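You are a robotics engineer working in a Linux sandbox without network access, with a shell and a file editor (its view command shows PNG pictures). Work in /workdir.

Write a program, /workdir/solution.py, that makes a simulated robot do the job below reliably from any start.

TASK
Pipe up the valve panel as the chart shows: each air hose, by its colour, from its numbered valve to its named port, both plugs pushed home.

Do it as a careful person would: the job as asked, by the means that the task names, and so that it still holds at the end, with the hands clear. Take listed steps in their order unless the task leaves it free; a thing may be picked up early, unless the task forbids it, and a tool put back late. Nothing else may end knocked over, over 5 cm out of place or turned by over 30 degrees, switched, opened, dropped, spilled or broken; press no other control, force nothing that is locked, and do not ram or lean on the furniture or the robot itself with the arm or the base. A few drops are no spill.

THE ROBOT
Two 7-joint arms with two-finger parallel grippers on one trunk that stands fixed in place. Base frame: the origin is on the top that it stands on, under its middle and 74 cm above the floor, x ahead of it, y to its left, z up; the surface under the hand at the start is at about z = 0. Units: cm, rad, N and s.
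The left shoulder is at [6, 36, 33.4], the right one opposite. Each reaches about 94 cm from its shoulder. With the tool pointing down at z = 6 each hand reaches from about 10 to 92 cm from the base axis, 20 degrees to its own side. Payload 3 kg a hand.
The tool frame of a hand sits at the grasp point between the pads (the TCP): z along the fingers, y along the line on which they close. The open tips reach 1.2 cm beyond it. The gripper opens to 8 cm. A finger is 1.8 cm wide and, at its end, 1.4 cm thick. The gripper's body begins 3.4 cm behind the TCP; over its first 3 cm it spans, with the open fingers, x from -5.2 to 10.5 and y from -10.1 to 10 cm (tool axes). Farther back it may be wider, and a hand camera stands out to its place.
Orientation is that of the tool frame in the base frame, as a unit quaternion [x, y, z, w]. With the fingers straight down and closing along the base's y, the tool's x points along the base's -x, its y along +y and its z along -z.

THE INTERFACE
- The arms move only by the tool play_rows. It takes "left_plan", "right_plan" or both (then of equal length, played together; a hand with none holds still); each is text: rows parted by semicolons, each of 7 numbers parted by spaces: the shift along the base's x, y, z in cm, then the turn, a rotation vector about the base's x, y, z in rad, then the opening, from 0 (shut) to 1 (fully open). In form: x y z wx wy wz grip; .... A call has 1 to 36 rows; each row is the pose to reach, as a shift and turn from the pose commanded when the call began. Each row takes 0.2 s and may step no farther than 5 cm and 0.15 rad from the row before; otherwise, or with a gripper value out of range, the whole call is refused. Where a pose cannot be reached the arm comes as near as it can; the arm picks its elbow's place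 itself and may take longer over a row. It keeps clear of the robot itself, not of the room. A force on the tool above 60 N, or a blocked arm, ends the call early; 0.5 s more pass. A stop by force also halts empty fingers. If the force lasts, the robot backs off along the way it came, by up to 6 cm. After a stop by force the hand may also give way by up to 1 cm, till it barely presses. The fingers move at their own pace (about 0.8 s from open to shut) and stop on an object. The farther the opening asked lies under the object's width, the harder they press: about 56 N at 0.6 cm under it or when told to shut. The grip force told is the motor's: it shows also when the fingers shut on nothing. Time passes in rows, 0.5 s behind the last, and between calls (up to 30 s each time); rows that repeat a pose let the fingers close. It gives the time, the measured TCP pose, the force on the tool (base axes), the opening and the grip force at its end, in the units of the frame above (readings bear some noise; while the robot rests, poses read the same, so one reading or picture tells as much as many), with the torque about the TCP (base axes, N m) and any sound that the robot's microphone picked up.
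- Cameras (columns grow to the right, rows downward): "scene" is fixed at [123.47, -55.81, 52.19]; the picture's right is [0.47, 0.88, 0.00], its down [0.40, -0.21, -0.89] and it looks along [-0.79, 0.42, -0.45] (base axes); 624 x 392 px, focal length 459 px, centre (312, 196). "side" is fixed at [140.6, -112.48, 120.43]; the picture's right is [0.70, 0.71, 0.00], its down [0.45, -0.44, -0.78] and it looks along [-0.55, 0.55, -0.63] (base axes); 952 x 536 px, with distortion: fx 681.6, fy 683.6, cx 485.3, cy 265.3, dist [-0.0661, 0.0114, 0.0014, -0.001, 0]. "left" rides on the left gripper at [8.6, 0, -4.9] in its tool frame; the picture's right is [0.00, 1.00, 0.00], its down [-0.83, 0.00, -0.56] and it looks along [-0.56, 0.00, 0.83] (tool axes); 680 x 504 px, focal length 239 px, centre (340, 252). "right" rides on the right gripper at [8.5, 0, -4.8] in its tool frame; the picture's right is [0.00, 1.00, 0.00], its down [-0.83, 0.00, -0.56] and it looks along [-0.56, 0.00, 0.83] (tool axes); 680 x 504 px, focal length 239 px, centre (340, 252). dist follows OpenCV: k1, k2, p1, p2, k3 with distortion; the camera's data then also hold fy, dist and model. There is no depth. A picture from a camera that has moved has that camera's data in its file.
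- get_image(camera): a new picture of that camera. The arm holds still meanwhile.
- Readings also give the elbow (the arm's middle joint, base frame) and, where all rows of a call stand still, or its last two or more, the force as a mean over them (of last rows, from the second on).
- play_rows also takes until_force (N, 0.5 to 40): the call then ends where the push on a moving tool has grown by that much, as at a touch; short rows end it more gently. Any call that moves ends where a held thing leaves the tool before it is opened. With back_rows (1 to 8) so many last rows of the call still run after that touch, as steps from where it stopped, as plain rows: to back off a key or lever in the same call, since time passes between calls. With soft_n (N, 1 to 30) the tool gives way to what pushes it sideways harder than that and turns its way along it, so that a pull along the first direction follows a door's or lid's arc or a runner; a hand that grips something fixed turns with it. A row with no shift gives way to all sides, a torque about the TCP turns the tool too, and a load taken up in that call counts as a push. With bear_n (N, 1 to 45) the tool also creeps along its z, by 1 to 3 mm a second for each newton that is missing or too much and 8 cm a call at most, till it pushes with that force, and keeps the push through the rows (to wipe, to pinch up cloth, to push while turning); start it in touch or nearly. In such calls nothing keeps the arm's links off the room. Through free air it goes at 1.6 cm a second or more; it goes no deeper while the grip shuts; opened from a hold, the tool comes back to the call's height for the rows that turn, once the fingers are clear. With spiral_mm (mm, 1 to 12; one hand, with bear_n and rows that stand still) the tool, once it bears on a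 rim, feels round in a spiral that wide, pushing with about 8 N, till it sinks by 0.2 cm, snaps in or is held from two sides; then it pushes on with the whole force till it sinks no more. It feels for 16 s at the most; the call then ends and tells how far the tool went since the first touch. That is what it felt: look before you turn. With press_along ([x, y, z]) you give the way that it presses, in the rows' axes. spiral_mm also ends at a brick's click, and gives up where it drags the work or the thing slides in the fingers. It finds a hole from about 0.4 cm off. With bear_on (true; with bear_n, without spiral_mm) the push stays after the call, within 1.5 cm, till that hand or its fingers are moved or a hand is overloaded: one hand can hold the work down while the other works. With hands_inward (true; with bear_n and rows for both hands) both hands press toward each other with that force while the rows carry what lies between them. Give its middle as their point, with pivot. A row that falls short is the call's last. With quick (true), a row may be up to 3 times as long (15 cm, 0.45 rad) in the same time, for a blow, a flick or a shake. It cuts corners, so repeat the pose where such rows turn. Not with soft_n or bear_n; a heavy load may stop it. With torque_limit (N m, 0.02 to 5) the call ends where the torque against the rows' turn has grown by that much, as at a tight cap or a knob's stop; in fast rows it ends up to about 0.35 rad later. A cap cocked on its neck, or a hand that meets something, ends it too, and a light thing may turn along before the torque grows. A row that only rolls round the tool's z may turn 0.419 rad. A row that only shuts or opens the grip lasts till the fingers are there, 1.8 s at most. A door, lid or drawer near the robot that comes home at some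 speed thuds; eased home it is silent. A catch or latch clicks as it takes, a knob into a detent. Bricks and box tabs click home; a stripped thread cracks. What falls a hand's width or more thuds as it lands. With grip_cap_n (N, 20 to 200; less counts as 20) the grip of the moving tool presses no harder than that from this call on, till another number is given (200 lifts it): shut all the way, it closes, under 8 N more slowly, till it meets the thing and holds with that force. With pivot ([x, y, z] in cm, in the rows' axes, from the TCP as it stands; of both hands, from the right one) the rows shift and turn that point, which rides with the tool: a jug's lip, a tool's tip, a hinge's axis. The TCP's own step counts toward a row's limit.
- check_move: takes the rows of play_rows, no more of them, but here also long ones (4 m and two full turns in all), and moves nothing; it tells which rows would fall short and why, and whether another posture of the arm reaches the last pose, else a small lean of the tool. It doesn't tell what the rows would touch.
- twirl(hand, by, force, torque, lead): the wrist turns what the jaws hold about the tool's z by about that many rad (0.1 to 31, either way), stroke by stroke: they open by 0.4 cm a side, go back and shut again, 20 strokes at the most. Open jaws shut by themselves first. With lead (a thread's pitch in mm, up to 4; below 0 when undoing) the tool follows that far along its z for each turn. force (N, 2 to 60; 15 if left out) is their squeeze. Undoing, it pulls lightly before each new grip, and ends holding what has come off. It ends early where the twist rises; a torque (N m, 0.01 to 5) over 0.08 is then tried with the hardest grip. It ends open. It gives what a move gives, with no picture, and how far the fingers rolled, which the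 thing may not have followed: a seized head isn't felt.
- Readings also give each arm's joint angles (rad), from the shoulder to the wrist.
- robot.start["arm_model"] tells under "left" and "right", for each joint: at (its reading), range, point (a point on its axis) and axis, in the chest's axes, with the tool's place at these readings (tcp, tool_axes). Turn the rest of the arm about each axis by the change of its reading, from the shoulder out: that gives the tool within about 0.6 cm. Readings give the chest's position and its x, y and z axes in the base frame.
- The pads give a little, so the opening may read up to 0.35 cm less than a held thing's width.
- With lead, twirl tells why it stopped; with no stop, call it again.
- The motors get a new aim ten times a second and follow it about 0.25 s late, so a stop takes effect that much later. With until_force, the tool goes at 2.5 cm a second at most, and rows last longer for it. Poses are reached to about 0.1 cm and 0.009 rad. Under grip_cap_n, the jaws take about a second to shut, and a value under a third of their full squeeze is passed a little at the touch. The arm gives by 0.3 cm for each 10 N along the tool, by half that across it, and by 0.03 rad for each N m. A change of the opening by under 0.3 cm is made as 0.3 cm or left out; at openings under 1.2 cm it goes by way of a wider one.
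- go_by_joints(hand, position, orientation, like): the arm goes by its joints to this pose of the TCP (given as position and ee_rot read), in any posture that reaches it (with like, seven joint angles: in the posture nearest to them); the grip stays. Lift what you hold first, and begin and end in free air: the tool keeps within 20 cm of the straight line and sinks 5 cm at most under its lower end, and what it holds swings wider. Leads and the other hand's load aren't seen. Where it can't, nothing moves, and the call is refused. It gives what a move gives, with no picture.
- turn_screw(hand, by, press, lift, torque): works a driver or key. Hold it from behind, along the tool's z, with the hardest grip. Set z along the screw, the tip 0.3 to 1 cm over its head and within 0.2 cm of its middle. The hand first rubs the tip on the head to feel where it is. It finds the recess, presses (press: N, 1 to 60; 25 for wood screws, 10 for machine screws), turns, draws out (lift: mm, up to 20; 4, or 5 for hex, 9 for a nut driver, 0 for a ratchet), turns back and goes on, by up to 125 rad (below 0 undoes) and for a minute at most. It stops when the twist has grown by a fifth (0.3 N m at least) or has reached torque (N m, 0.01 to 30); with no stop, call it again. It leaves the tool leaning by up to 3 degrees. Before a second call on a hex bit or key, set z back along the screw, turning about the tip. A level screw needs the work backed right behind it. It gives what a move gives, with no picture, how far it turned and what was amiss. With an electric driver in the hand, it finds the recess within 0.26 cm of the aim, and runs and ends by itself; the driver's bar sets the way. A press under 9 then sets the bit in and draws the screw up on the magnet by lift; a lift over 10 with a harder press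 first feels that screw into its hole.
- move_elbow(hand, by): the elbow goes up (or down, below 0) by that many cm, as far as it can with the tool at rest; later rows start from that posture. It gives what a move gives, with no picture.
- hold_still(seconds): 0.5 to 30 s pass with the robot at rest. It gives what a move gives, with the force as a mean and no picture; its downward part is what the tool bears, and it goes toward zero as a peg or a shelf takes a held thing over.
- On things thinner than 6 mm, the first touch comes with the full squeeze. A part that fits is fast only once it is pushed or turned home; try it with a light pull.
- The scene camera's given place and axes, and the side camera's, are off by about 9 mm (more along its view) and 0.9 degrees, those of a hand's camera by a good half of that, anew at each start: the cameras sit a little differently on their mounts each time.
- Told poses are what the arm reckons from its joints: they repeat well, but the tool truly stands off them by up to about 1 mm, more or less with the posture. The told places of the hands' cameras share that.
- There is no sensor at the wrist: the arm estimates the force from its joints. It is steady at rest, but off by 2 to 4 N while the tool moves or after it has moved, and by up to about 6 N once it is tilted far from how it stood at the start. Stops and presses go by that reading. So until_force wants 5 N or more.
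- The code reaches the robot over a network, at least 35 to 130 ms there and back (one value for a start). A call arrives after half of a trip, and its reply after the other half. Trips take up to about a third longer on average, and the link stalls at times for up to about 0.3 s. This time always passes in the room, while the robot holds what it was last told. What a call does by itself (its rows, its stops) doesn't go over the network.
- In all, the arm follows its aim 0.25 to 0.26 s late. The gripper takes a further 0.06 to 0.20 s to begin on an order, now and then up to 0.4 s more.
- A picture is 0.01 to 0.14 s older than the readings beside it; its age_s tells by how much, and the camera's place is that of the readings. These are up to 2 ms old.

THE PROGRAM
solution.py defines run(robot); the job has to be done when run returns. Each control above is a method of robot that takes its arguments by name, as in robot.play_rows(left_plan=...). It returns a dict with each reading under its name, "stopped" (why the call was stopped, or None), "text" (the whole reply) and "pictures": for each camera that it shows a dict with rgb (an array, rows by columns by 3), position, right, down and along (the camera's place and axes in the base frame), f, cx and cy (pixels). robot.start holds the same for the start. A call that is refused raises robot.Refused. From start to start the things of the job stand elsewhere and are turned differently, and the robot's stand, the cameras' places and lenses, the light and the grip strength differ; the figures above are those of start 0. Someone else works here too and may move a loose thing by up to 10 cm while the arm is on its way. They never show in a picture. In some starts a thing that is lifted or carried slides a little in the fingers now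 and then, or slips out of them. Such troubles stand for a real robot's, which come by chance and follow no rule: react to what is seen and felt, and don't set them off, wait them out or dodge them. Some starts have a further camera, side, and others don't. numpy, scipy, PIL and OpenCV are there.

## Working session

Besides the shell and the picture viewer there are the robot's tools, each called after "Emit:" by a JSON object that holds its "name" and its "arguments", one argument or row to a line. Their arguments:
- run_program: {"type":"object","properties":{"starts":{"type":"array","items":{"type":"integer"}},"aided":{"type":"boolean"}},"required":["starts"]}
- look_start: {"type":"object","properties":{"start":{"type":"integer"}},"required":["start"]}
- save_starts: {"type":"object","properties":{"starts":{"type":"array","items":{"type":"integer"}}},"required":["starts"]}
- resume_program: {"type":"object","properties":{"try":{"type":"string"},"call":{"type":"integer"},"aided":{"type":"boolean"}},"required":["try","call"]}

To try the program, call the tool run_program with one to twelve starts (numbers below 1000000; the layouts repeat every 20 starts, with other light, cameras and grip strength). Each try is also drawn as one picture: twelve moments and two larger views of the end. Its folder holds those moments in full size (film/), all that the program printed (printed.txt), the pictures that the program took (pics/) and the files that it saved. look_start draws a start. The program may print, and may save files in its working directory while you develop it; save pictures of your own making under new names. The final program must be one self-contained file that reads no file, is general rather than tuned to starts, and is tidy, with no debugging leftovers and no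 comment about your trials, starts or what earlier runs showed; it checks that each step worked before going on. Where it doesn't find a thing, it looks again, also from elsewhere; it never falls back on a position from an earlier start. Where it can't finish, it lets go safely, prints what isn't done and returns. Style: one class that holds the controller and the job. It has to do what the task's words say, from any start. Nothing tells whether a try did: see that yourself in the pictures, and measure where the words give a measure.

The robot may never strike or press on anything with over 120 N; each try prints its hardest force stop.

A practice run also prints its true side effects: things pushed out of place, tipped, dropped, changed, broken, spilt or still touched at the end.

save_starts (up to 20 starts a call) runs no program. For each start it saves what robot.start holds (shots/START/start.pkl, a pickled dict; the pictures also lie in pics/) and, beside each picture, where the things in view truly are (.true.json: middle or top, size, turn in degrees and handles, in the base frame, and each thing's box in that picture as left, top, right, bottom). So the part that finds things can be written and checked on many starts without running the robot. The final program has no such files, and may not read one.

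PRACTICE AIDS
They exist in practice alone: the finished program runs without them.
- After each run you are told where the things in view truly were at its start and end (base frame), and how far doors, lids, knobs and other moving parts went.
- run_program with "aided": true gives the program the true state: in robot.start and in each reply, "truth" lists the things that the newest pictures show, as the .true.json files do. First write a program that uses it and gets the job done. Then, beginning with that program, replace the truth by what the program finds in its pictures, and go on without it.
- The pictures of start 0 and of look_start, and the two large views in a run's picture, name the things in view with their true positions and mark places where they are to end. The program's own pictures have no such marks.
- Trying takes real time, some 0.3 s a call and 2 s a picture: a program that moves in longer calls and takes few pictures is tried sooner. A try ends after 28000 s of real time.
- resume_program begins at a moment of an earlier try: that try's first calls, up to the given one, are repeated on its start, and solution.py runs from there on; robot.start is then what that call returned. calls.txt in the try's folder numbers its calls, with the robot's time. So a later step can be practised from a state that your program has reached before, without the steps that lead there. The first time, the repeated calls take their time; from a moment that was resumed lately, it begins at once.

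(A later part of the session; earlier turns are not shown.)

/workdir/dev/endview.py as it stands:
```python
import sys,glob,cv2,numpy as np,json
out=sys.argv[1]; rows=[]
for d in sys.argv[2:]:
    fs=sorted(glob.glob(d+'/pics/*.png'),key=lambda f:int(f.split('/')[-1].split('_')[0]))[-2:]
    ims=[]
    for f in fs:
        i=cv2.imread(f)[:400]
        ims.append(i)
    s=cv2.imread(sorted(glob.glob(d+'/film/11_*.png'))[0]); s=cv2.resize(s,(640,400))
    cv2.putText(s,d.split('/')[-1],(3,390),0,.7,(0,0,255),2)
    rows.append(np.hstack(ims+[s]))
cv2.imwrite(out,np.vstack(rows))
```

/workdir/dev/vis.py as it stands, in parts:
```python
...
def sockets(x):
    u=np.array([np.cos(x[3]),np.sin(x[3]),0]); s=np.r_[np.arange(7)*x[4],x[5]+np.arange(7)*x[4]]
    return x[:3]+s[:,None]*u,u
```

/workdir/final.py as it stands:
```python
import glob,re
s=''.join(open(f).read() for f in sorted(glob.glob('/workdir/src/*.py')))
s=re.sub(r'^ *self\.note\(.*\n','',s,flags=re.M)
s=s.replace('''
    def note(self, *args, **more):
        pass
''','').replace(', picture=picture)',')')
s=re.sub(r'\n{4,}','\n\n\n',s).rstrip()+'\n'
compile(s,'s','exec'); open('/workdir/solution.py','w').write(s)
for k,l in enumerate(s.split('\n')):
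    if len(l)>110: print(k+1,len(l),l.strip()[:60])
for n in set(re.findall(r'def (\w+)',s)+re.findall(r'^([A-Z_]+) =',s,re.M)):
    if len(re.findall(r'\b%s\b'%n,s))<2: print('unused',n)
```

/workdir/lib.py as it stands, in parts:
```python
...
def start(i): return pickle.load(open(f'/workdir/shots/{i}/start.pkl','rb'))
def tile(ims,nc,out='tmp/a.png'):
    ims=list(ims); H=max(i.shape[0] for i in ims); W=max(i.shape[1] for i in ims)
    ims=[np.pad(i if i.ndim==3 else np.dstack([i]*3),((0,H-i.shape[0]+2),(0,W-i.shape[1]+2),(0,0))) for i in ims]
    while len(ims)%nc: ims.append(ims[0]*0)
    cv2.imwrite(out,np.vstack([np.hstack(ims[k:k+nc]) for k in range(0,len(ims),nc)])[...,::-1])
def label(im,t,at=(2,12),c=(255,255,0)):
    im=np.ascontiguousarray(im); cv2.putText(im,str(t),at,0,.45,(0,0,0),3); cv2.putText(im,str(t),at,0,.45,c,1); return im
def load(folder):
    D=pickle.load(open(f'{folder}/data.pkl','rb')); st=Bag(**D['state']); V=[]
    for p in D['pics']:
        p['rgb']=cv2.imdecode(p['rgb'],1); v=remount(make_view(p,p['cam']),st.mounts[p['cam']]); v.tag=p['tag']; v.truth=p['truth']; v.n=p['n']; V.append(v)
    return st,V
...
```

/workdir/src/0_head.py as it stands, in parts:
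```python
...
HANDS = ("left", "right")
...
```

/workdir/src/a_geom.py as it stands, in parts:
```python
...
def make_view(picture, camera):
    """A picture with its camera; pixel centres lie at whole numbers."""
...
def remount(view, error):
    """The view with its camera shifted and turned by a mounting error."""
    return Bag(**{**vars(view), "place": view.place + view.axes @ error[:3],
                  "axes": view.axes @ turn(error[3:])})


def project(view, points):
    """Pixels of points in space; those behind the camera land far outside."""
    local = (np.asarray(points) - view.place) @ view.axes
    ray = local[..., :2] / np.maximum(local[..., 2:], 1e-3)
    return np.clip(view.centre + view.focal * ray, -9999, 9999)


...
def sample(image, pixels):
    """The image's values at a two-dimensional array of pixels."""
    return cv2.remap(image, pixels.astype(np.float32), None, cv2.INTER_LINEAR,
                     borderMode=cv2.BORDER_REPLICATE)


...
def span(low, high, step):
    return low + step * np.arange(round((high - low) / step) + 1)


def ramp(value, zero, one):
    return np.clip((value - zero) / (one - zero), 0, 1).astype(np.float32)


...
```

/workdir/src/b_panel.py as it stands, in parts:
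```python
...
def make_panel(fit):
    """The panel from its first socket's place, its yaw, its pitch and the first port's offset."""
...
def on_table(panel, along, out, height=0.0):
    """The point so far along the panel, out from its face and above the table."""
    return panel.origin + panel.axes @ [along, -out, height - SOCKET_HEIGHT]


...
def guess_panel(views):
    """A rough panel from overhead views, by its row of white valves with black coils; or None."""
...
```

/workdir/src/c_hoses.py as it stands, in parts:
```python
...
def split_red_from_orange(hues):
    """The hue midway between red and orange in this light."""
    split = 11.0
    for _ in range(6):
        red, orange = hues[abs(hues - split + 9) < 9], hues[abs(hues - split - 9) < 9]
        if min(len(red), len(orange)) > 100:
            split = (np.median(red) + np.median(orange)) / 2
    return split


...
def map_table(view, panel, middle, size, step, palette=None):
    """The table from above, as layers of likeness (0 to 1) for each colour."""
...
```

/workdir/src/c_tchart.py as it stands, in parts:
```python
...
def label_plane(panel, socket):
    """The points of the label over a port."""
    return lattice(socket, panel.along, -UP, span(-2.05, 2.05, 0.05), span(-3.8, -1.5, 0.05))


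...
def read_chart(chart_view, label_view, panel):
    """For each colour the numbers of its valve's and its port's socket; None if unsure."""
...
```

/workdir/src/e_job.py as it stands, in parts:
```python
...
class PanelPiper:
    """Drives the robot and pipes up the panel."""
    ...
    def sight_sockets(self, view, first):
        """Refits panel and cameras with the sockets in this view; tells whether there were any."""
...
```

```bash
cd /workdir && cat >> lib.py <<'E'
def picviews(d,upto=10**9,lo=1):
    V=[]
    for f in sorted(glob.glob(d+'/pics/*.png'),key=lambda f:int(f.split('/')[-1].split('_')[0])):
        n,cam=f.split('/')[-1][:-4].split('_')
        if not lo<=int(n)<=upto or cam not in HANDS: continue
        p=json.load(open(f[:-4]+'.json')); p['rgb']=cv2.imread(f)[...,::-1]; v=make_view(p,cam); v.n=int(n); V.append(v)
    return V
def rebuild(d):
    """panel and mounts of an unlogged run from its pictures; returns job and the views after calibration"""
    V=picviews(d,110); i=int(d.split('start')[-1]); j=PanelPiper(Bag(start=start(i%20)))
    j.panel=guess_panel(V[:2]); k=2; seen={h:0 for h in HANDS}
    while V[k].place[2]<28:
        seen[V[k].camera]+=j.sight_sockets(V[k],first=not seen[V[k].camera]); k+=1
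    j.hands=['right','left']; j.seen=seen
    j.chart={'blue':(0,9),'red':(1,7),'yellow':(2,8),'green':(3,11),'black':(4,10),'white':(5,13),'orange':(6,12)}
    return j,[remount(v,j.mounts[v.camera]) for v in V[k:]]
E
cat > tmp/u1.py <<'E'
exec(open('/workdir/lib.py').read())
import os
out=[]
for d in sorted(glob.glob('runs/01[67]_start*')):
    j,V=rebuild(d); pickle.dump((j.panel,j.mounts,j.socket_views),open(d+'/panel.pkl','wb'))
    for k in range(0,10 if d.endswith('113') else 2,2): out.append((d[5:]+'.%d'%k,j.panel,V[k],V[k+1]))
    print(d,j.seen,j.panel.fit,read_chart(V[0],V[1],j.panel)==j.chart,flush=True)
for f in sorted(glob.glob('runs/01[0-5]*/data.pkl')):
    st,V=load(os.path.dirname(f)); C=[v for v in V if 'study_chart' in v.tag]
    for k in range(0,len(C)-1,2): out.append((f.split('/')[1]+'.%d'%k,make_panel(st.panel.fit),C[k],C[k+1]))
    print(f,len(C),flush=True)
pickle.dump(out,open('tmp/charts.pkl','wb')); print(len(out))
E
export OMP_NUM_THREADS=1; python3 tmp/u1.py 2>&1 | cut -c1-150
```

```text
runs/016_start100 {'left': 6, 'right': 6} [24.108  6.748  4.     6.112  4.19  34.194] True
runs/016_start101 {'left': 6, 'right': 6} [40.019 25.644  3.104  4.816  4.203 34.215] True
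runs/016_start102 {'left': 6, 'right': 6} [52.206 37.33   3.942  4.529  4.196 34.195] True
runs/016_start103 {'left': 6, 'right': 6} [45.234 24.689  3.346  4.631  4.194 34.191] True
runs/016_start104 {'left': 6, 'right': 6} [ 80.163 -27.235   3.633   2.92    4.197  34.189] True
runs/016_start105 {'left': 6, 'right': 6} [19.636  5.881  3.179  6.052  4.205 34.229] True
runs/016_start106 {'left': 6, 'right': 6} [22.697  6.916  3.878  6.108  4.194 34.173] True
runs/016_start107 {'left': 6, 'right': 6} [39.276 12.936  3.332  4.83   4.204 34.225] True
runs/016_start108 {'left': 6, 'right': 6} [50.308 27.454  3.478  4.493  4.198 34.202] True
runs/016_start109 {'left': 6, 'right': 6} [40.764 22.7    3.338  4.876  4.198 34.207] True
runs/017_start110 {'left': 6, 'right': 6} [51.602 45.62   3.473  4.573  4.207 34.261] True
runs/017_start111 {'left': 6, 'right': 6} [22.992  5.97   3.106  6.043  4.201 34.213] True
runs/017_start112 {'left': 6, 'right': 6} [46.133 24.239  3.253  4.614  4.204 34.262] True
runs/017_start113 {'left': 6, 'right': 6} [41.817 19.95   3.442  4.858  4.2   34.21 ] False
runs/017_start114 {'left': 6, 'right': 6} [40.945 13.357  3.095  4.878  4.2   34.237] True
runs/017_start115 {'left': 6, 'right': 6} [21.478  7.542  3.922  6.137  4.2   34.22 ] True
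runs/017_start116 {'left': 6, 'right': 6} [40.908 24.386  3.437  4.868  4.188 34.137] True
runs/017_start117 {'left': 6, 'right': 6} [40.553 16.654  3.881  4.916  4.195 34.174] True
runs/017_start118 {'left': 6, 'right': 6} [49.594 37.975  3.997  4.61   4.198 34.202] True
runs/017_start119 {'left': 6, 'right': 6} [22.77   5.928  3.758  6.082  4.205 34.242] True
runs/010_start3/data.pkl 6
runs/011_start0/data.pkl 10
runs/011_start1/data.pkl 4
runs/011_start12/data.pkl 2
runs/011_start13/data.pkl 2
runs/011_start14/data.pkl 2
runs/011_start16/data.pkl 8
runs/011_start3/data.pkl 6
runs/011_start4/data.pkl 10
runs/011_start5/data.pkl 10
runs/011_start8/data.pkl 4
runs/013_start0/data.pkl 2
runs/013_start1/data.pkl 2
runs/013_start13/data.pkl 2
runs/013_start14/data.pkl 2
runs/013_start2/data.pkl 2
runs/013_start3/data.pkl 2
runs/013_start4/data.pkl 4
runs/013_start5/data.pkl 2
runs/013_start7/data.pkl 2
runs/013_start8/data.pkl 2
runs/014_start1/data.pkl 2
runs/014_start10/data.pkl 2
runs/014_start11/data.pkl 2
runs/014_start12/data.pkl 2
runs/014_start14/data.pkl 2
runs/014_start15/data.pkl 2
runs/014_start17/data.pkl 2
runs/014_start18/data.pkl 2
runs/014_start19/data.pkl 2
runs/014_start4/data.pkl 2
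runs/014_start6/data.pkl 2
runs/014_start8/data.pkl 2
runs/015_start40/data.pkl 2
runs/015_start41/data.pkl 2
runs/015_start42/data.pkl 2
runs/015_start43/data.pkl 2
runs/015_start45/data.pkl 2
runs/015_start47/data.pkl 2
runs/015_start48/data.pkl 2
runs/015_start49/data.pkl 2
runs/015_start53/data.pkl 2
runs/015_start54/data.pkl 2
runs/015_start56/data.pkl 2
runs/015_start57/data.pkl 2
91
```

```bash
cd /workdir && cat > tmp/u2.py <<'E'
exec(open('/workdir/lib.py').read())
C=pickle.load(open('tmp/charts.pkl','rb'))
GOOD={'blue':(0,9),'red':(1,7),'yellow':(2,8),'green':(3,11),'black':(4,10),'white':(5,13),'orange':(6,12)}
loc={}
def tr(fr,ev,arg):
    if fr.f_code.co_name!='read_chart': return None
    def t(fr,ev,arg):
        if ev=='return': loc.clear(); loc.update(fr.f_locals); loc['line']=fr.f_lineno
        return t
    return t
ims=[]
for name,P,a,b in C:
    sys.settrace(tr); r=read_chart(a,b,P); sys.settrace(None)
    L=loc.get('likeness'); s=''
    if L is not None:
        pr=np.array([2,0,1,4,3,6,5]); d=L[np.arange(7),pr]; M=L.copy(); M[np.arange(7),pr]=-1; s='%s rival %.2f'%(d.round(2),M.max())
    if r!=GOOD or d.min()<.6: print(name,r==GOOD,loc['line'],s)
    if '113' in name:
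        ims.append(np.uint8(np.clip(loc['sheet']*200,0,255)))
        ims.append(np.hstack([sample(b.rgb,project(b,label_plane(P,s))) for s in P.sockets[7:]]))
tile(ims,2)
E
export OMP_NUM_THREADS=1; python3 tmp/u2.py
```

```text
016_start103.0 True 64 [0.57 0.76 0.89 0.6  0.75 0.61 0.69] rival 0.25
017_start113.0 False 40 
017_start113.2 False 40 
017_start113.4 False 40 
017_start113.6 False 40 
017_start113.8 False 49 
017_start119.0 True 64 [0.82 0.9  0.92 0.66 0.8  0.71 0.58] rival 0.25
011_start0.2 True 64 [0.86 0.97 0.94 0.78 0.96 0.82 0.53] rival 0.28
011_start0.6 True 64 [0.53 0.84 0.89 0.57 0.72 0.53 0.5 ] rival 0.30
011_start0.8 False 64 [0.44 0.84 0.85 0.32 0.58 0.69 0.52] rival 0.28
011_start16.6 True 64 [0.48 0.67 0.87 0.59 0.74 0.57 0.46] rival 0.26
011_start4.2 False 64 [0.73 0.87 0.93 0.81 0.82 0.75 0.05] rival 0.22
011_start4.4 True 64 [0.59 0.78 0.91 0.75 0.86 0.85 0.73] rival 0.25
011_start4.6 False 64 [0.42 0.82 0.83 0.8  0.73 0.69 0.62] rival 0.24
011_start4.8 False 64 [0.26 0.58 0.74 0.46 0.58 0.43 0.44] rival 0.24
011_start5.2 True 64 [0.65 0.8  0.88 0.6  0.75 0.6  0.51] rival 0.41
011_start5.4 True 64 [0.67 0.74 0.72 0.78 0.76 0.6  0.61] rival 0.25
011_start5.6 False 64 [0.47 0.6  0.86 0.28 0.59 0.39 0.43] rival 0.37
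011_start5.8 False 64 [0.48 0.7  0.81 0.4  0.56 0.45 0.45] rival 0.36
011_start8.2 True 64 [0.48 0.83 0.9  0.46 0.71 0.51 0.48] rival 0.25
013_start4.0 False 64 [0.69 0.84 0.92 0.84 0.89 0.24 0.85] rival 0.24
013_start8.0 True 64 [0.76 0.91 0.88 0.74 0.83 0.59 0.72] rival 0.25
014_start18.0 True 64 [0.66 0.83 0.88 0.69 0.75 0.57 0.6 ] rival 0.28
015_start40.0 True 64 [0.69 0.9  0.87 0.75 0.8  0.6  0.64] rival 0.34
015_start48.0 True 64 [0.61 0.9  0.87 0.74 0.78 0.5  0.59] rival 0.28
015_start53.0 True 64 [0.67 0.78 0.92 0.77 0.86 0.6  0.69] rival 0.31
```

View /workdir/tmp/a.png

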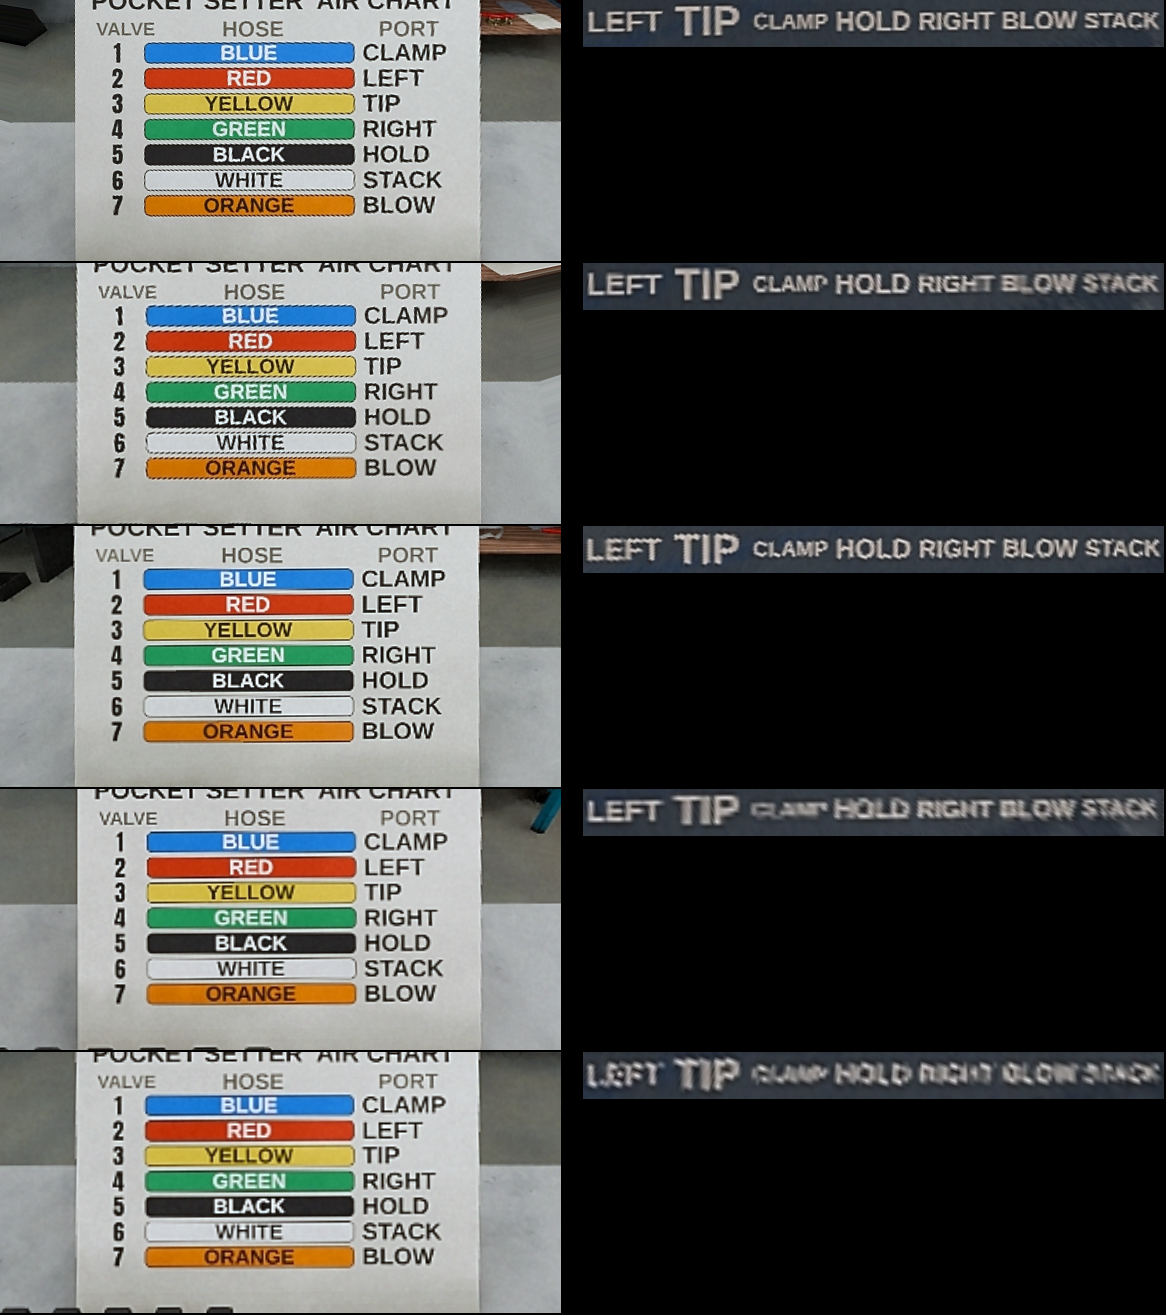

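```bash
cd /workdir && cat > tmp/u3.py <<'E'
exec(open('/workdir/tmp/u2.py').read().split('ims=[]')[0])
for name,P,a,b in C:
    if not name.endswith('.0'): continue
    sys.settrace(tr); r=read_chart(a,b,P); sys.settrace(None)
    hue,ch,g=loc['hue'],loc['chroma'],loc['grey']
    yb,xb=np.median(np.argwhere(loc['masks']['blue']),0); yg,xg=np.median(np.argwhere(loc['masks']['green']),0)
    xs=np.flatnonzero(loc['barred'].any(0)); x0=xs[0]+10
    R=[]
    for k in range(7):
        y=int(yb+(yg-yb)*k/3); R.append([np.median(z[y-4:y+5,x0:x0+30]) for z in (hue,ch,g)])
    R=np.array(R)
    print(name.ljust(15),'split %.0f'%split_red_from_orange(hue[ch>.3]),R[[1,6,2,3,0],0].round(),'chroma',R[[1,6,2,3,0],1].min().round(2),R[[4,5],1].round(2),'grey',R[[4,5],2].round(2),loc['colour'] if r is None else '')
E
export OMP_NUM_THREADS=1; python3 tmp/u3.py
```

```text
016_start100.0  split 17 [  7.  32.  49. 148. 209.] chroma 0.49 [0.02 0.03] grey [0.22 1.05] 
016_start101.0  split 18 [  7.  31.  50. 146. 210.] chroma 0.49 [0.01 0.03] grey [0.21 1.05] 
016_start102.0  split 20 [  9.  32.  50. 149. 208.] chroma 0.51 [0.01 0.03] grey [0.21 1.05] 
016_start103.0  split 10 [  0.  22.  42. 133. 205.] chroma 0.41 [0.02 0.03] grey [0.24 1.04] 
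016_start104.0  split 8 [ -3.  20.  44. 139. 206.] chroma 0.35 [0.04 0.02] grey [0.3  1.08] 
016_start105.0  split 18 [  7.  31.  50. 146. 206.] chroma 0.51 [0.01 0.04] grey [0.18 1.04] 
016_start106.0  split 18 [  7.  31.  50. 148. 209.] chroma 0.51 [0.02 0.02] grey [0.22 1.04] 
016_start107.0  split 19 [  8.  33.  50. 149. 210.] chroma 0.44 [0.02 0.02] grey [0.23 1.06] 
016_start108.0  split 19 [  8.  30.  50. 150. 209.] chroma 0.57 [0.02 0.03] grey [0.2  1.05] 
016_start109.0  split 21 [ 12.  34.  50. 148. 213.] chroma 0.45 [0.01 0.04] grey [0.22 1.04] 
017_start110.0  split 15 [  4.  27.  48. 144. 209.] chroma 0.39 [0.02 0.03] grey [0.25 1.06] 
017_start111.0  split 11 [  1.  26.  45. 137. 206.] chroma 0.44 [0.01 0.02] grey [0.26 1.06] 
017_start112.0  split 15 [  4.  30.  48. 143. 208.] chroma 0.46 [0.01 0.04] grey [0.23 1.1 ] 
017_start113.0  split 10 [ 12.  34.  51. 149. 209.] chroma 0.49 [0.01 0.03] grey [0.2  1.02] red
017_start114.0  split 13 [  1.  26.  46. 142. 204.] chroma 0.51 [0.01 0.03] grey [0.21 1.06] 
017_start115.0  split 14 [  2.  28.  48. 148. 205.] chroma 0.57 [0.02 0.03] grey [0.18 1.06] 
017_start116.0  split 10 [ -0.  22.  43. 134. 205.] chroma 0.38 [0.   0.03] grey [0.26 1.05] 
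017_start117.0  split 19 [  8.  32.  48. 145. 206.] chroma 0.44 [0.01 0.02] grey [0.19 1.02] 
017_start118.0  split 17 [  6.  29.  49. 144. 204.] chroma 0.5 [0.   0.04] grey [0.17 1.05] 
017_start119.0  split 14 [  5.  25.  44. 136. 208.] chroma 0.33 [0.02 0.02] grey [0.27 1.05] 
010_start3.0    split 16 [  5.  28.  48. 148. 209.] chroma 0.43 [0.02 0.02] grey [0.24 1.04] 
011_start0.0    split 14 [  2.  25.  48. 142. 203.] chroma 0.62 [0.01 0.05] grey [0.15 1.04] 
011_start1.0    split 16 [  6.  28.  47. 139. 208.] chroma 0.43 [0.01 0.03] grey [0.23 1.06] 
011_start12.0   split 16 [  6.  31.  48. 145. 209.] chroma 0.42 [0.01 0.02] grey [0.24 1.05] 
011_start13.0   split 11 [ -1.  26.  44. 136. 199.] chroma 0.47 [0.01 0.04] grey [0.2  1.04] 
011_start14.0   split 15 [  3.  29.  47. 143. 203.] chroma 0.47 [0.01 0.03] grey [0.19 1.04] 
011_start16.0   split 11 [  0.  23.  43. 133. 205.] chroma 0.41 [0.01 0.03] grey [0.22 1.03] 
011_start3.0    split 16 [  5.  28.  49. 147. 209.] chroma 0.44 [0.03 0.02] grey [0.24 1.04] 
011_start4.0    split 14 [  1.  27.  46. 140. 202.] chroma 0.51 [0.01 0.05] grey [0.19 1.07] 
011_start5.0    split 14 [  4.  26.  47. 140. 206.] chroma 0.5 [0.01 0.03] grey [0.22 1.07] 
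011_start8.0    split 12 [ -1.  27.  47. 143. 201.] chroma 0.52 [0.01 0.04] grey [0.18 1.06] 
013_start0.0    split 13 [  2.  25.  48. 143. 203.] chroma 0.63 [0.01 0.05] grey [0.16 1.05] 
013_start1.0    split 16 [  6.  28.  46. 139. 207.] chroma 0.43 [0.01 0.04] grey [0.25 1.08] 
013_start13.0   split 11 [ -2.  26.  45. 136. 199.] chroma 0.48 [0.01 0.04] grey [0.19 1.04] 
013_start14.0   split 15 [  3.  29.  47. 142. 203.] chroma 0.46 [0.01 0.03] grey [0.2  1.02] 
013_start2.0    split 14 [  5.  28.  45. 138. 208.] chroma 0.36 [0.01 0.03] grey [0.29 1.05] 
013_start3.0    split 16 [  5.  28.  48. 147. 210.] chroma 0.42 [0.03 0.02] grey [0.24 1.04] 
013_start4.0    split 13 [  1.  27.  45. 138. 202.] chroma 0.49 [0.01 0.04] grey [0.21 1.07] black
013_start5.0    split 14 [  5.  27.  47. 141. 205.] chroma 0.5 [0.01 0.04] grey [0.21 1.06] 
013_start7.0    split 14 [  3.  26.  49. 140. 205.] chroma 0.49 [0.01 0.05] grey [0.24 1.08] 
013_start8.0    split 12 [ -1.  27.  47. 143. 201.] chroma 0.53 [0.01 0.04] grey [0.18 1.06] 
014_start1.0    split 16 [  6.  28.  47. 140. 207.] chroma 0.45 [0.01 0.04] grey [0.24 1.08] 
014_start10.0   split 17 [  6.  28.  48. 143. 207.] chroma 0.48 [0.01 0.04] grey [0.22 1.09] 
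014_start11.0   split 16 [  5.  30.  48. 143. 208.] chroma 0.48 [0.01 0.03] grey [0.23 1.04] 
014_start12.0   split 17 [  6.  31.  49. 145. 209.] chroma 0.44 [0.01 0.02] grey [0.23 1.04] 
014_start14.0   split 15 [  3.  29.  47. 143. 203.] chroma 0.47 [0.01 0.03] grey [0.19 1.03] 
014_start15.0   split 12 [ -0.  27.  45. 141. 204.] chroma 0.45 [0.02 0.03] grey [0.21 1.03] 
014_start17.0   split 16 [  7.  27.  48. 142. 210.] chroma 0.4 [0.01 0.02] grey [0.27 1.05] 
014_start18.0   split 20 [ 10.  34.  52. 155. 210.] chroma 0.5 [0.02 0.03] grey [0.21 1.09] 
014_start19.0   split 15 [  3.  29.  47. 144. 203.] chroma 0.49 [0.01 0.04] grey [0.19 1.06] 
014_start4.0    split 14 [  1.  28.  47. 140. 202.] chroma 0.52 [0.01 0.05] grey [0.18 1.07] 
014_start6.0    split 18 [  9.  30.  51. 149. 206.] chroma 0.57 [0.   0.03] grey [0.16 1.07] 
014_start8.0    split 12 [ -1.  26.  47. 143. 201.] chroma 0.52 [0.01 0.04] grey [0.18 1.07] 
015_start40.0   split 9 [ -2.  20.  43. 135. 203.] chroma 0.43 [0.01 0.04] grey [0.25 1.05] 
015_start41.0   split 11 [ -2.  27.  45. 140. 201.] chroma 0.5 [0.01 0.04] grey [0.22 1.11] 
015_start42.0   split 11 [  1.  22.  44. 136. 205.] chroma 0.4 [0.01 0.03] grey [0.24 1.05] 
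015_start43.0   split 15 [  4.  30.  48. 141. 207.] chroma 0.48 [0.01 0.04] grey [0.24 1.08] 
015_start45.0   split 16 [  7.  27.  48. 146. 211.] chroma 0.39 [0.01 0.02] grey [0.24 1.03] 
015_start47.0   split 7 [ -5.  24.  41. 134. 201.] chroma 0.43 [0.01 0.02] grey [0.24 1.05] 
015_start48.0   split 11 [ -0.  24.  45. 138. 205.] chroma 0.44 [0.01 0.03] grey [0.24 1.06] 
015_start49.0   split 20 [  9.  32.  51. 148. 208.] chroma 0.52 [0.01 0.03] grey [0.2  1.05] 
015_start53.0   split 20 [ 12.  31.  52. 152. 209.] chroma 0.58 [0.01 0.05] grey [0.19 1.07] 
015_start54.0   split 16 [  4.  29.  48. 145. 204.] chroma 0.5 [0.01 0.04] grey [0.19 1.03] 
015_start56.0   split 13 [  3.  26.  48. 141. 205.] chroma 0.41 [0.01 0.03] grey [0.24 1.05] 
015_start57.0   split 19 [  8.  30.  48. 144. 207.] chroma 0.54 [0.01 0.04] grey [0.2  1.03] 
```

```bash
cd /workdir && cat > tmp/u4.py <<'E'
exec(open('/workdir/lib.py').read())
import os
H=[]
_s=split_red_from_orange
def split_red_from_orange(h):
    global last; last=h; return _s(h)
def add(name,P,v):
    T=map_table(v,P,on_table(P,30,22,.6),(130,64),.15); H.append((name,np.float32(last),T.palette.split))
for d in sorted(glob.glob('runs/01[67]_start*')):
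    P,M,_=pickle.load(open(d+'/panel.pkl','rb')); V=[remount(v,M[v.camera]) for v in picviews(d,lo=50)]
    S=[v for v in V if np.linalg.norm(v.place-on_table(P,30,20,42))<4] or V[-1:]
    for k in sorted({0,len(S)//2,len(S)-1}): add(d[5:]+'.%d'%k,P,S[k])
for f in sorted(glob.glob('runs/01[3-5]*/data.pkl')):
    st,V=load(os.path.dirname(f)); S=[v for v in V if 'survey' in v.tag]
    for k in sorted({0,len(S)//2,len(S)-1}): add(f.split('/')[1]+'.%d'%k,make_panel(st.panel.fit),S[k])
for name,P,a,b in pickle.load(open('tmp/charts.pkl','rb')):
    read_chart(a,b,P); H.append(('C'+name,np.float32(last),_s(last)))
pickle.dump(H,open('tmp/hues.pkl','wb'))
E
export OMP_NUM_THREADS=1; time python3 tmp/u4.py
cat > tmp/u5.py <<'E'
exec(open('/workdir/lib.py').read())
H=pickle.load(open('tmp/hues.pkl','rb')); ims=[]
for name,h,s in H:
    if not name.endswith('.0') or name[0]=='C': continue
    c=np.histogram(h,np.arange(-25,66,.5))[0]; c=c/c.max(); im=np.uint8((np.linspace(1,0,60)[:,None]<c)*255); im=np.dstack([im]*3)
    im[:,[50,90,130]]=(0,90,255); im[:,int((s+25)*2)]=(255,0,0); im[30:,int((split_red_from_orange(h)+25)*2)]=(0,255,0); ims.append(label(im,name[9:-2]))
tile(ims,7)
E
python3 tmp/u5.py
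```

```text
real	1m28.284s
user	1m21.566s
sys	0m2.636s
```

View /workdir/tmp/a.png

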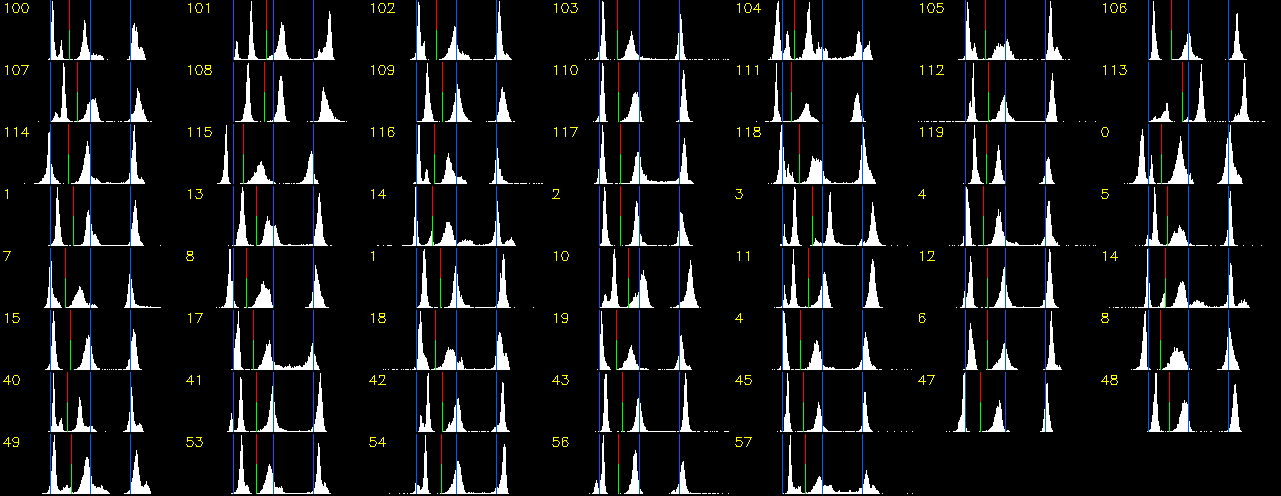

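```bash
cd /workdir && python3 - <<'E'
p='src/c_hoses.py'; s=open(p).read()
old='''    """The hue midway between red and orange in this light."""
    split = 11.0
'''
new='''    """The hue midway between red and orange in this light, which shifts both along with yellow."""
    split = max(span(-2, 30, 1), key=lambda hue: sum(
        np.log1p(ramp(abs(hues - hue - peak), 9, 2).sum()) for peak in (-10, 10, 32)))
'''
assert old in s; open(p,'w').write(s.replace(old,new))
E
cat > tmp/u6.py <<'E'
exec(open('/workdir/lib.py').read())
H=pickle.load(open('tmp/hues.pkl','rb')); t=time.time(); n=0
for name,h,s in H:
    r=np.array([split_red_from_orange(h+d)-d for d in (-7,-3,0,3,7)])
    if abs(r-s).max()>1.2: print(name,round(s,1),r.round(1))
print(len(H),(time.time()-t)/len(H)/5)
E
export OMP_NUM_THREADS=1; python3 tmp/u6.py; python3 tmp/u2.py | grep -E "113|False"
```

```text
C017_start113.0 10.0 [22.5 22.5 22.5 22.5 22.5]
C017_start113.2 10.1 [22.2 22.2 22.2 22.2 22.2]
C017_start113.4 9.9 [22. 22. 22. 22. 22.]
C017_start113.6 10.6 [21.5 21.5 21.5 21.5 21.5]
C017_start113.8 11.1 [21.7 21.7 21.7 21.7 21.7]
251 0.0031696387971064956
017_start113.6 True 64 [0.51 0.82 0.82 0.66 0.69 0.62 0.65] rival 0.29
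017_start113.8 False 64 [0.35 0.71 0.82 0.36 0.7  0.53 0.4 ] rival 0.28
011_start0.8 False 64 [0.44 0.84 0.85 0.32 0.58 0.69 0.52] rival 0.28
011_start4.2 False 64 [0.73 0.87 0.93 0.81 0.82 0.75 0.05] rival 0.22
011_start4.6 False 64 [0.42 0.82 0.83 0.8  0.73 0.69 0.62] rival 0.24
011_start4.8 False 64 [0.26 0.58 0.74 0.46 0.58 0.43 0.44] rival 0.24
011_start5.6 False 64 [0.47 0.6  0.86 0.28 0.59 0.39 0.43] rival 0.37
011_start5.8 False 64 [0.48 0.7  0.81 0.4  0.56 0.45 0.45] rival 0.36
013_start4.0 False 64 [0.69 0.84 0.92 0.84 0.89 0.24 0.85] rival 0.24
```

```bash
cd /workdir; for s in 114 116; do awk '{$1="";$2="";$3=""; print}' runs/017_start$s/calls.txt | cut -c1-90 | sort | uniq -c | sort -rn | head; done; cat tmp/t18.py; python3 tmp/t18.py 014 | tail -30;  python3 tmp/t18.py 015 | tail -30
```

```text
    361    play_rows
    171    go_by_joints
    114    get_image
    396    play_rows
    162    go_by_joints
    106    get_image
import sys,re,glob
# events: thuds, stops and forces while travelling or withdrawing
for f in sorted(glob.glob(f'runs/{sys.argv[1]}_*/log.txt')):
    w=''; out=[]
    for l in open(f):
        if ' WORK ' in l: w=l.split()[3][:3]+l.split()[4]; ok=''
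        if '# ' in l and ' shift ' in l: w+='S'
        if ' seated' in l: w+='+'
        m=re.search(r'F \[([^]]*)\] w ([\d.]+)',l)
        if m:
            F=sum(float(x)**2 for x in m[1].split(','))**.5; n=l.split()[0]
            if 'thud' in l or 'passed its limit' in l or (F>10 and float(m[2])>6.5): out.append('%s:%s:%s%s F%d'%(n,w,l.split()[2],' thud'*('thud' in l)+' STOP'*('passed its' in l),F))
    print(f[5:-8],'; '.join(out)[:400])
014_start1 530:yel2:go_b thud F2
014_start10 
014_start11 424:bla4S:play F12; 425:bla4S:play F38; 426:bla4S:go_b STOP F29; 427:bla4S:go_b STOP F34; 428:bla4S:go_b STOP F2
014_start12 
014_start14 
014_start15 
014_start17 1048:whi13S:play STOP F2
014_start18 
014_start19 582:gre11:play STOP F3
014_start4 
014_start6 
014_start8 
015_start40 
015_start41 
015_start42 216:whi5S:play STOP F1
015_start43 
015_start45 
015_start47 
015_start48 72:bla10S:go_b thud F1; 458:gre11S:go_b thud F2; 792:yel2S:play STOP F3
015_start49 
015_start53 
015_start54 194:bla10S:play F29; 196:bla10S:play F25
015_start56 
015_start57 392:bla4S:go_b F11
```

View /workdir/runs/017_start116/film.png

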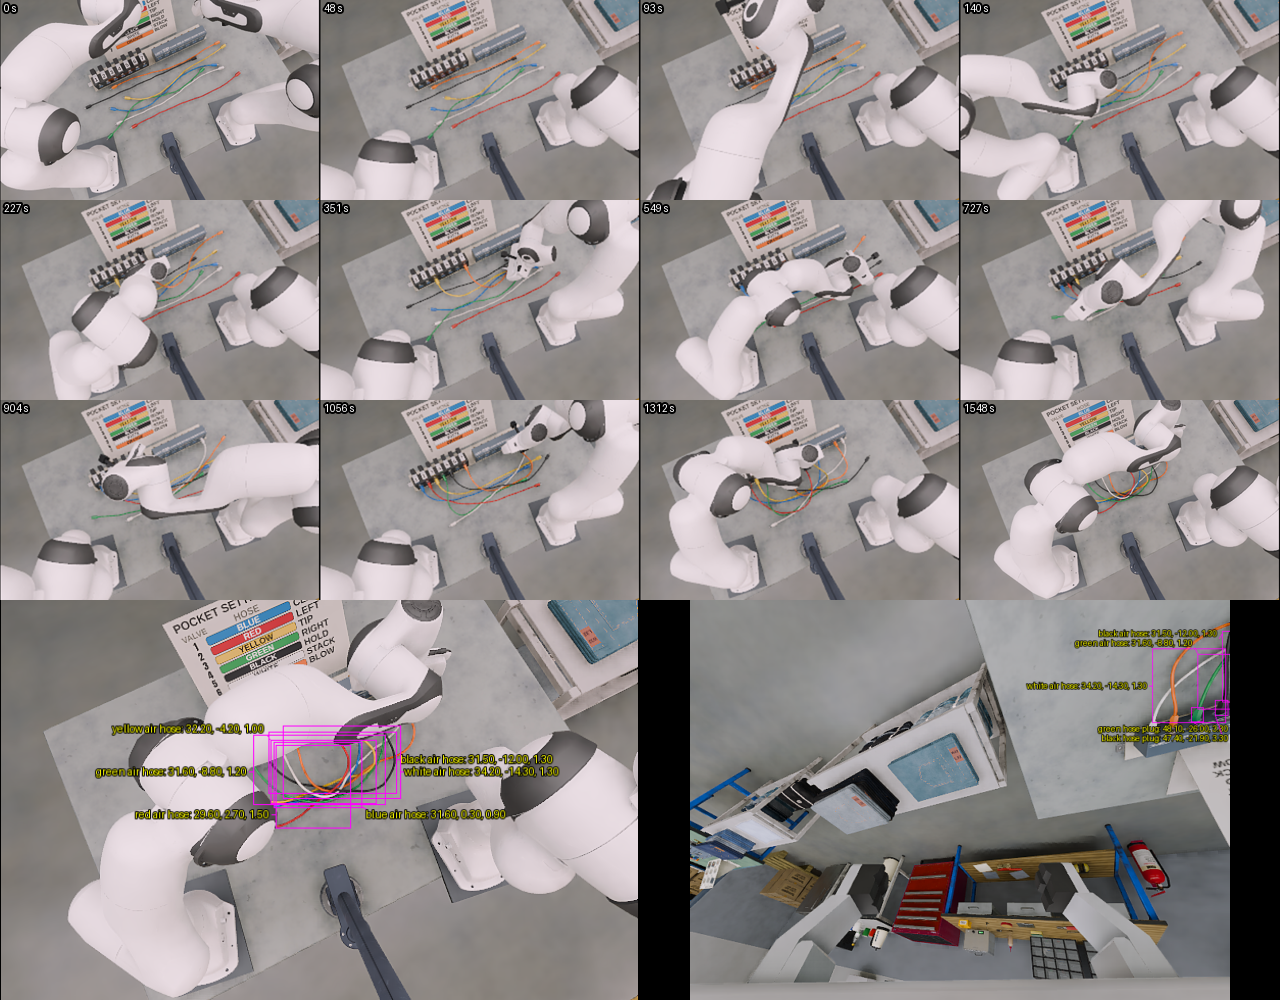

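```bash
cd /workdir && cat > tmp/u7.py <<'E'
import sys
L=[l.split() for l in open(sys.argv[1]+'/calls.txt')]; t=0; out=''; prev=''
for l in L:
    n,tt,name=int(l[0]),float(l[1]),l[3]; d=tt-t; t=tt; c={'play_rows':'','go_by_joints':'g','get_image':'I'}[name]
    if c=='g' and prev!='g' and '.' in out.split('\n')[-1]: out+='\n%d:'%n
    out+= c if c else ' %.1f '%d
    prev=c
print(out.replace('  ',' '))
E
python3 tmp/u7.py runs/017_start116; for a in "014_start17 1048" "014_start19 582" "015_start42 216" "015_start48 792"; do set -- $a; grep -B3 -A1 "^$2 " runs/$1/log.txt | sed -E 's/q \[[^]]*\]//' | cut -c1-260; echo; done
```

```text
 1.8 1.9 1.7 2.1 II
7:ggggIggIg 0.8 I
18:gggIggIggIggggggIggIggIggIgIggIggIgIggIgggggI 4.2 4.3 1.5 1.9 10.2 2.2 3.5 0.7 2.0 2.2 5.0 I
75:ggIggI 1.3 I 1.0 3.6 3.9 0.7 1.6 8.6 0.9 5.0 1.9 2.0 1.9 2.0 1.5 2.4 1.9 2.6 I
100:gIgI 1.5 I 1.0 3.7 3.4 0.7 1.6 8.5 1.0 14.2 2.0 2.0 1.9 2.0 1.9 2.0 1.9 2.0 1.9 2.0 2.0 1.9 2.2 1.8 1.9 2.0 1.9 2.0 1.9 2.0 1.7 2.3 1.8 3.0 I
139:g 0.8 I
142:gggggggI 3.5 3.9 0.7 1.8 4.3 2.1 3.9 0.8 1.9 2.4 6.4 I
162:ggIggI 4.1 3.9 0.8 1.7 12.6 2.2 3.9 0.7 2.0 2.2 4.1 I
180:gIgggggI 4.8 4.0 0.8 1.7 5.4 2.2 3.9 0.7 2.4 2.2 4.2 I
200:g 0.8 I
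203:gggggI 1.8 I 1.2 3.6 4.0 0.7 1.6 9.8 1.1 7.1 2.0 1.9 2.0 1.9 2.0 2.3 2.0 2.7 I
228:ggIggggggI 2.0 I 1.0 3.5 3.0 0.8 1.7 1.6 2.3 1.8 3.6 I
250:ggIggI 1.2 I 1.0 3.7 3.7 0.8 1.7 11.4 0.8 17.7 2.0 1.9 2.0 1.9 2.0 1.9 2.2 2.5 1.9 2.7 I
277:ggIgggggI 2.0 I 1.2 3.5 4.0 0.7 1.6 14.2 0.9 6.9 1.9 2.0 1.9 2.0 1.9 2.0 1.5 2.4 1.9 2.6 I
307:ggIgggI 4.0 4.1 0.8 1.6 6.8 2.1 4.3 0.7 2.0 2.2 4.1 I
326:ggIggI 1.2 I 1.2 3.6 3.3 0.8 6.1 1.4 2.3 1.9 3.5 I
344:ggIggg 0.7 I 3.4 4.1 0.7 1.6 4.2 2.2 3.9 0.8 1.9 2.4 3.8 I
364:ggg 0.7 I
369:ggggI 1.6 I 1.2 3.6 3.6 0.7 1.6 8.9 1.0 15.1 1.9 2.0 2.0 1.9 2.0 1.6 1.9 2.0 1.9 2.0 1.9 2.0 1.9 2.0 1.7 2.4 1.9 2.9 I
403:ggIgggI 3.4 3.9 0.7 1.8 4.2 2.1 4.3 0.7 2.0 2.3 3.9 I
422:g 0.7 
424:g 0.7 I
427:g 0.8 
429:gI 1.6 I 1.1 3.5 4.1 0.8 1.6 14.4 0.9 16.4 1.9 2.0 2.1 1.9 1.6 2.3 2.2 2.5 I
450:ggIggI 1.3 I 1.8 4.3 4.0 0.7 1.6 12.2 1.0 7.4 1.9 2.0 1.9 1.6 2.3 2.0 2.6 I
474:ggIggg 0.9 
481:ggggI 1.6 I 1.0 3.6 3.6 0.8 1.5 11.5 0.9 17.8 1.9 2.0 1.9 2.0 2.0 1.9 2.0 1.9 2.0 2.3 2.0 2.1 I
509:gIggI 1.5 I 1.3 3.5 4.0 0.8 1.5 15.9 0.9 7.5 2.0 2.0 1.9 2.0 1.9 2.4 1.9 2.6 I
533:gIggI 4.0 4.3 0.7 1.6 6.6 2.1 3.7 0.7 2.4 2.2 4.0 I
550:ggIggI 1.5 I 1.2 3.5 3.8 0.8 1.7 15.1 1.0 14.8 1.9 2.0 1.9 2.0 1.9 2.0 1.9 2.0 2.3 2.0 2.5 I
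578:gIggI 1.2 I 1.2 3.8 4.1 0.8 1.6 14.7 1.0 14.6 2.0 2.0 1.9 2.0 1.9 2.4 1.9 2.7 I
602:ggIgggggI 2.0 I 1.2 3.5 4.1 0.7 1.6 14.9 1.0 10.8 1.9 2.0 2.0 1.9 1.6 2.3 2.0 2.5 I
630:ggIggggg 1.1 I 2.5 I 1.1 3.5 4.2 0.8 1.5 12.0 1.0 7.7 2.0 1.9 2.0 1.9 1.6 2.3 1.8 2.6 I
659:ggIggI
#    1046 close [0. 0. 0.]
#    1046 stand 1.60 0.60
1047 2112.4 play r [38.14, -46.51, 3.29] F [1.6, 2.5, 1.1] w 1.59     
1048 2116.3 play r [38.2, -46.54, 1.23] F [2.2, 0.0, -0.1] w 1.59   {'until_force': 7}  stopped in row 17 (right hand): the force on the tool passed its limit at 60 N (the readings are from after the stop); the commanded pose is now the m
1049 2117.1 play r [38.22, -46.56, 1.37] F [1.7, 0.3, 0.5] w 1.59     

580 1217.9 play r [75.22, -30.32, 10.36] F [-1.1, -1.2, 1.0] w 2.26     
#    580 stereo 0.07 0.00 0.00 err (0.13 -0.14 0.06) tilt 90
581 1219.3 play r [75.22, -30.22, 3.44] F [-1.1, 0.5, 1.8] w 2.26     
582 1222.2 play r [75.12, -30.17, 2.04] F [1.8, 1.4, 2.5] w 2.26   {'until_force': 7}  stopped in row 12 (right hand): the force on the tool passed its limit at 60 N (the readings are from after the stop); the commanded pose is now the m
583 1223.0 play r [75.2, -30.23, 2.07] F [-0.6, 1.1, 1.7] w 2.26     

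#    214 close [ 0.4  -0.75 -0.  ]
#    214 stand 2.60 0.80
215 402.6 play l [30.58, 35.72, 3.37] F [-0.6, 0.5, 2.8] w 2.62     
216 406.1 play l [30.49, 35.7, 1.39] F [-0.1, 1.4, 1.3] w 2.62   {'until_force': 7}  stopped in row 15 (left hand): the force on the tool passed its limit at 60 N (the readings are from after the stop); the commanded pose is now the me
217 406.8 play l [30.47, 35.69, 1.49] F [-0.2, 1.1, 0.4] w 2.62     

791 pic 123 right close_look/shift
#    791 close [ 0.03 -0.04  0.  ]
#    791 stand 2.00 2.28
792 1611.9 play r [37.55, -11.49, 4.81] F [0.3, 0.1, 3.6] w 2.55     stopped in row 4 (right hand): the force on the tool passed its limit at 94 N (the readings are from after the stop); the commanded pose is now the me
#    792 touch inf 2.55
```

```bash
cd /workdir && sed -n 335,339p runs/017_start116/calls.txt; cat > dev/probe.py <<'E'
def run(robot):
    print(robot.start["text"][:1500])
    for cam in ("left","right","scene"):
        robot.get_image(camera=cam)
E
cp dev/probe.py solution.py
```

```text
335 740.9 s play_rows
336 744.2 s play_rows
337 745.0 s play_rows
338 751.1 s play_rows
339 752.5 s play_rows
```

Emit:
{"name": "resume_program", "arguments": {
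  "try": "017_start116",
  "call": 338,
  "aided": true
}}

```text
start 116: the program ran to its end; ended at 751 s after 3 calls; force stops 1, the hardest at 101 N; side effects: vp hose red is still touched; picture: runs/018_start116/film.png
truly, at the start (base frame, cm): blue air hose middle [29.9, -7.0, -0.3]; blue hose plug middle [28.6, 22.7, 0.0], turned -4.0 degrees; blue hose plug middle [34.6, -37.3, 0.0], turned 6.0 degrees; red air hose middle [20.4, -16.6, -0.3]; red hose plug middle [16.3, 14.8, 0.0], turned 149.0 degrees; red hose plug middle [26.2, -47.5, 0.0], turned 148.0 degrees; yellow air hose middle [34.6, -15.8, -0.1]; yellow hose plug middle [31.9, 14.0, 0.0], turned -116.0 degrees; yellow hose plug middle [43.6, -46.0, 0.0], turned 71.0 degrees; green air hose middle [26.3, -0.3, 0.0]; green hose plug middle [15.1, 27.8, 0.1], turned -62.0 degrees; green hose plug middle [34.4, -29.9, 0.0], turned 55.0 degrees; black air hose middle [37.6, 3.4, -0.3]; black hose plug middle [33.4, 34.9, 0.0], turned 81.0 degrees; black hose plug middle [41.7, -28.0, 0.0], turned 90.0 degrees; white air hose middle [26.0, -9.3, -0.3]
truly, at the end (base frame, cm): blue air hose middle [31.6, -2.0, 0.5]; blue hose plug middle [40.3, 24.3, 3.3], turned 55.0 degrees; blue hose plug middle [35.2, -33.0, 0.0], turned 140.0 degrees; red air hose middle [26.3, -4.0, 0.5]; red hose plug middle [40.9, 20.2, 3.3], turned 17.0 degrees; red hose plug middle [23.6, -34.8, 0.0], turned 168.0 degrees; yellow air hose middle [34.3, -10.0, 0.3]; yellow hose plug middle [41.6, 16.0, 3.3], turned -38.0 degrees; yellow hose plug middle [38.0, -41.0, 0.0], turned -179.0 degrees; green air hose middle [25.8, 2.1, -0.3]; green hose plug middle [27.3, 33.3, 0.0], turned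 17.0 degrees; green hose plug middle [31.6, -28.8, 0.0], turned 129.0 degrees; black air hose middle [30.0, -19.1, 0.0]; black hose plug middle [30.7, 12.5, 0.1], turned 167.0 degrees; black hose plug middle [31.4, -50.5, 0.0], turned 2.0 degrees; white air hose middle [30.0, -13.6, 0.5]
t: 751.1
left_position: [24.26, 71.78, 57.07]
left_ee_rot: [-0.146, 0.982, 0.099, 0.071]
left_contact_force: [1.3, 1.2, -2.6]
left_mean force: [1.37, 1.14, -2.83]
left_moment: [-0.09, 0.14, 0.03]
left_grip_width: 7.99
left_grasp_force: 0.0
left_joint angles: [-1.134, -0.602, 0.023, 2.103, 0.017, 1.398, -0.819]
left_elbow: [1.49, 25.89, 64.1]
right_position: [29.48, 11.09, 2.08]
right_ee_rot: [0.746, 0.645, 0.124, -0.109]
right_contact_force: [-0.4, 1.2, 2.5]
right_mean force: [-0.73, -0.54, 8.1]
right_moment: [-0.2, 0.1, 0.1]
right_grip_width: 1.12
right_grasp_force: 4.4
right_joint angles: [0.265, 0.754, 0.618, 2.231, -1.574, 0.187, -2.325]
right_elbow: [30.4, -24.38, 51.81]
right joints allow a turn about the tool's z of: [4.363, -1.222]
chest position: [0.0, 0.0, 33.4]
chest axes: [[1.0, 0.0, 0.0], [0.0, 1.0, 0.0], [0.0, 0.0, 1.0]]
stops so far: 1, the hardest at 101 N
stopped in row 4 (right hand): the force on the tool passed its limit at 101 N (the readings are from after the stop); the commanded pose is now the measured one
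```

```bash
cd /workdir && cp tmp/final_v4.py solution.py; ls runs/018_start116/pics | tail -8; python3 - <<'E'
exec(open('/workdir/lib.py').read())
d='runs/017_start116'
calls=[l.split() for l in open(d+'/calls.txt')]; I=[int(l[0]) for l in calls if l[3]=='get_image']
V=picviews(d); print(len(I),len(V)); D=dict(zip(I,V))
W=picviews('runs/018_start116')
z=lambda v:cv2.resize(v.rgb[150:420,190:490],None,fx=2,fy=2,interpolation=cv2.INTER_CUBIC)
tile([z(D[331]),z(D[333]),z(W[-1]),z(D[343])],2)
E
```

```text
391_left.json
391_left.png
392_right.json
392_right.png
393_scene.json
393_scene.png
106 106
```

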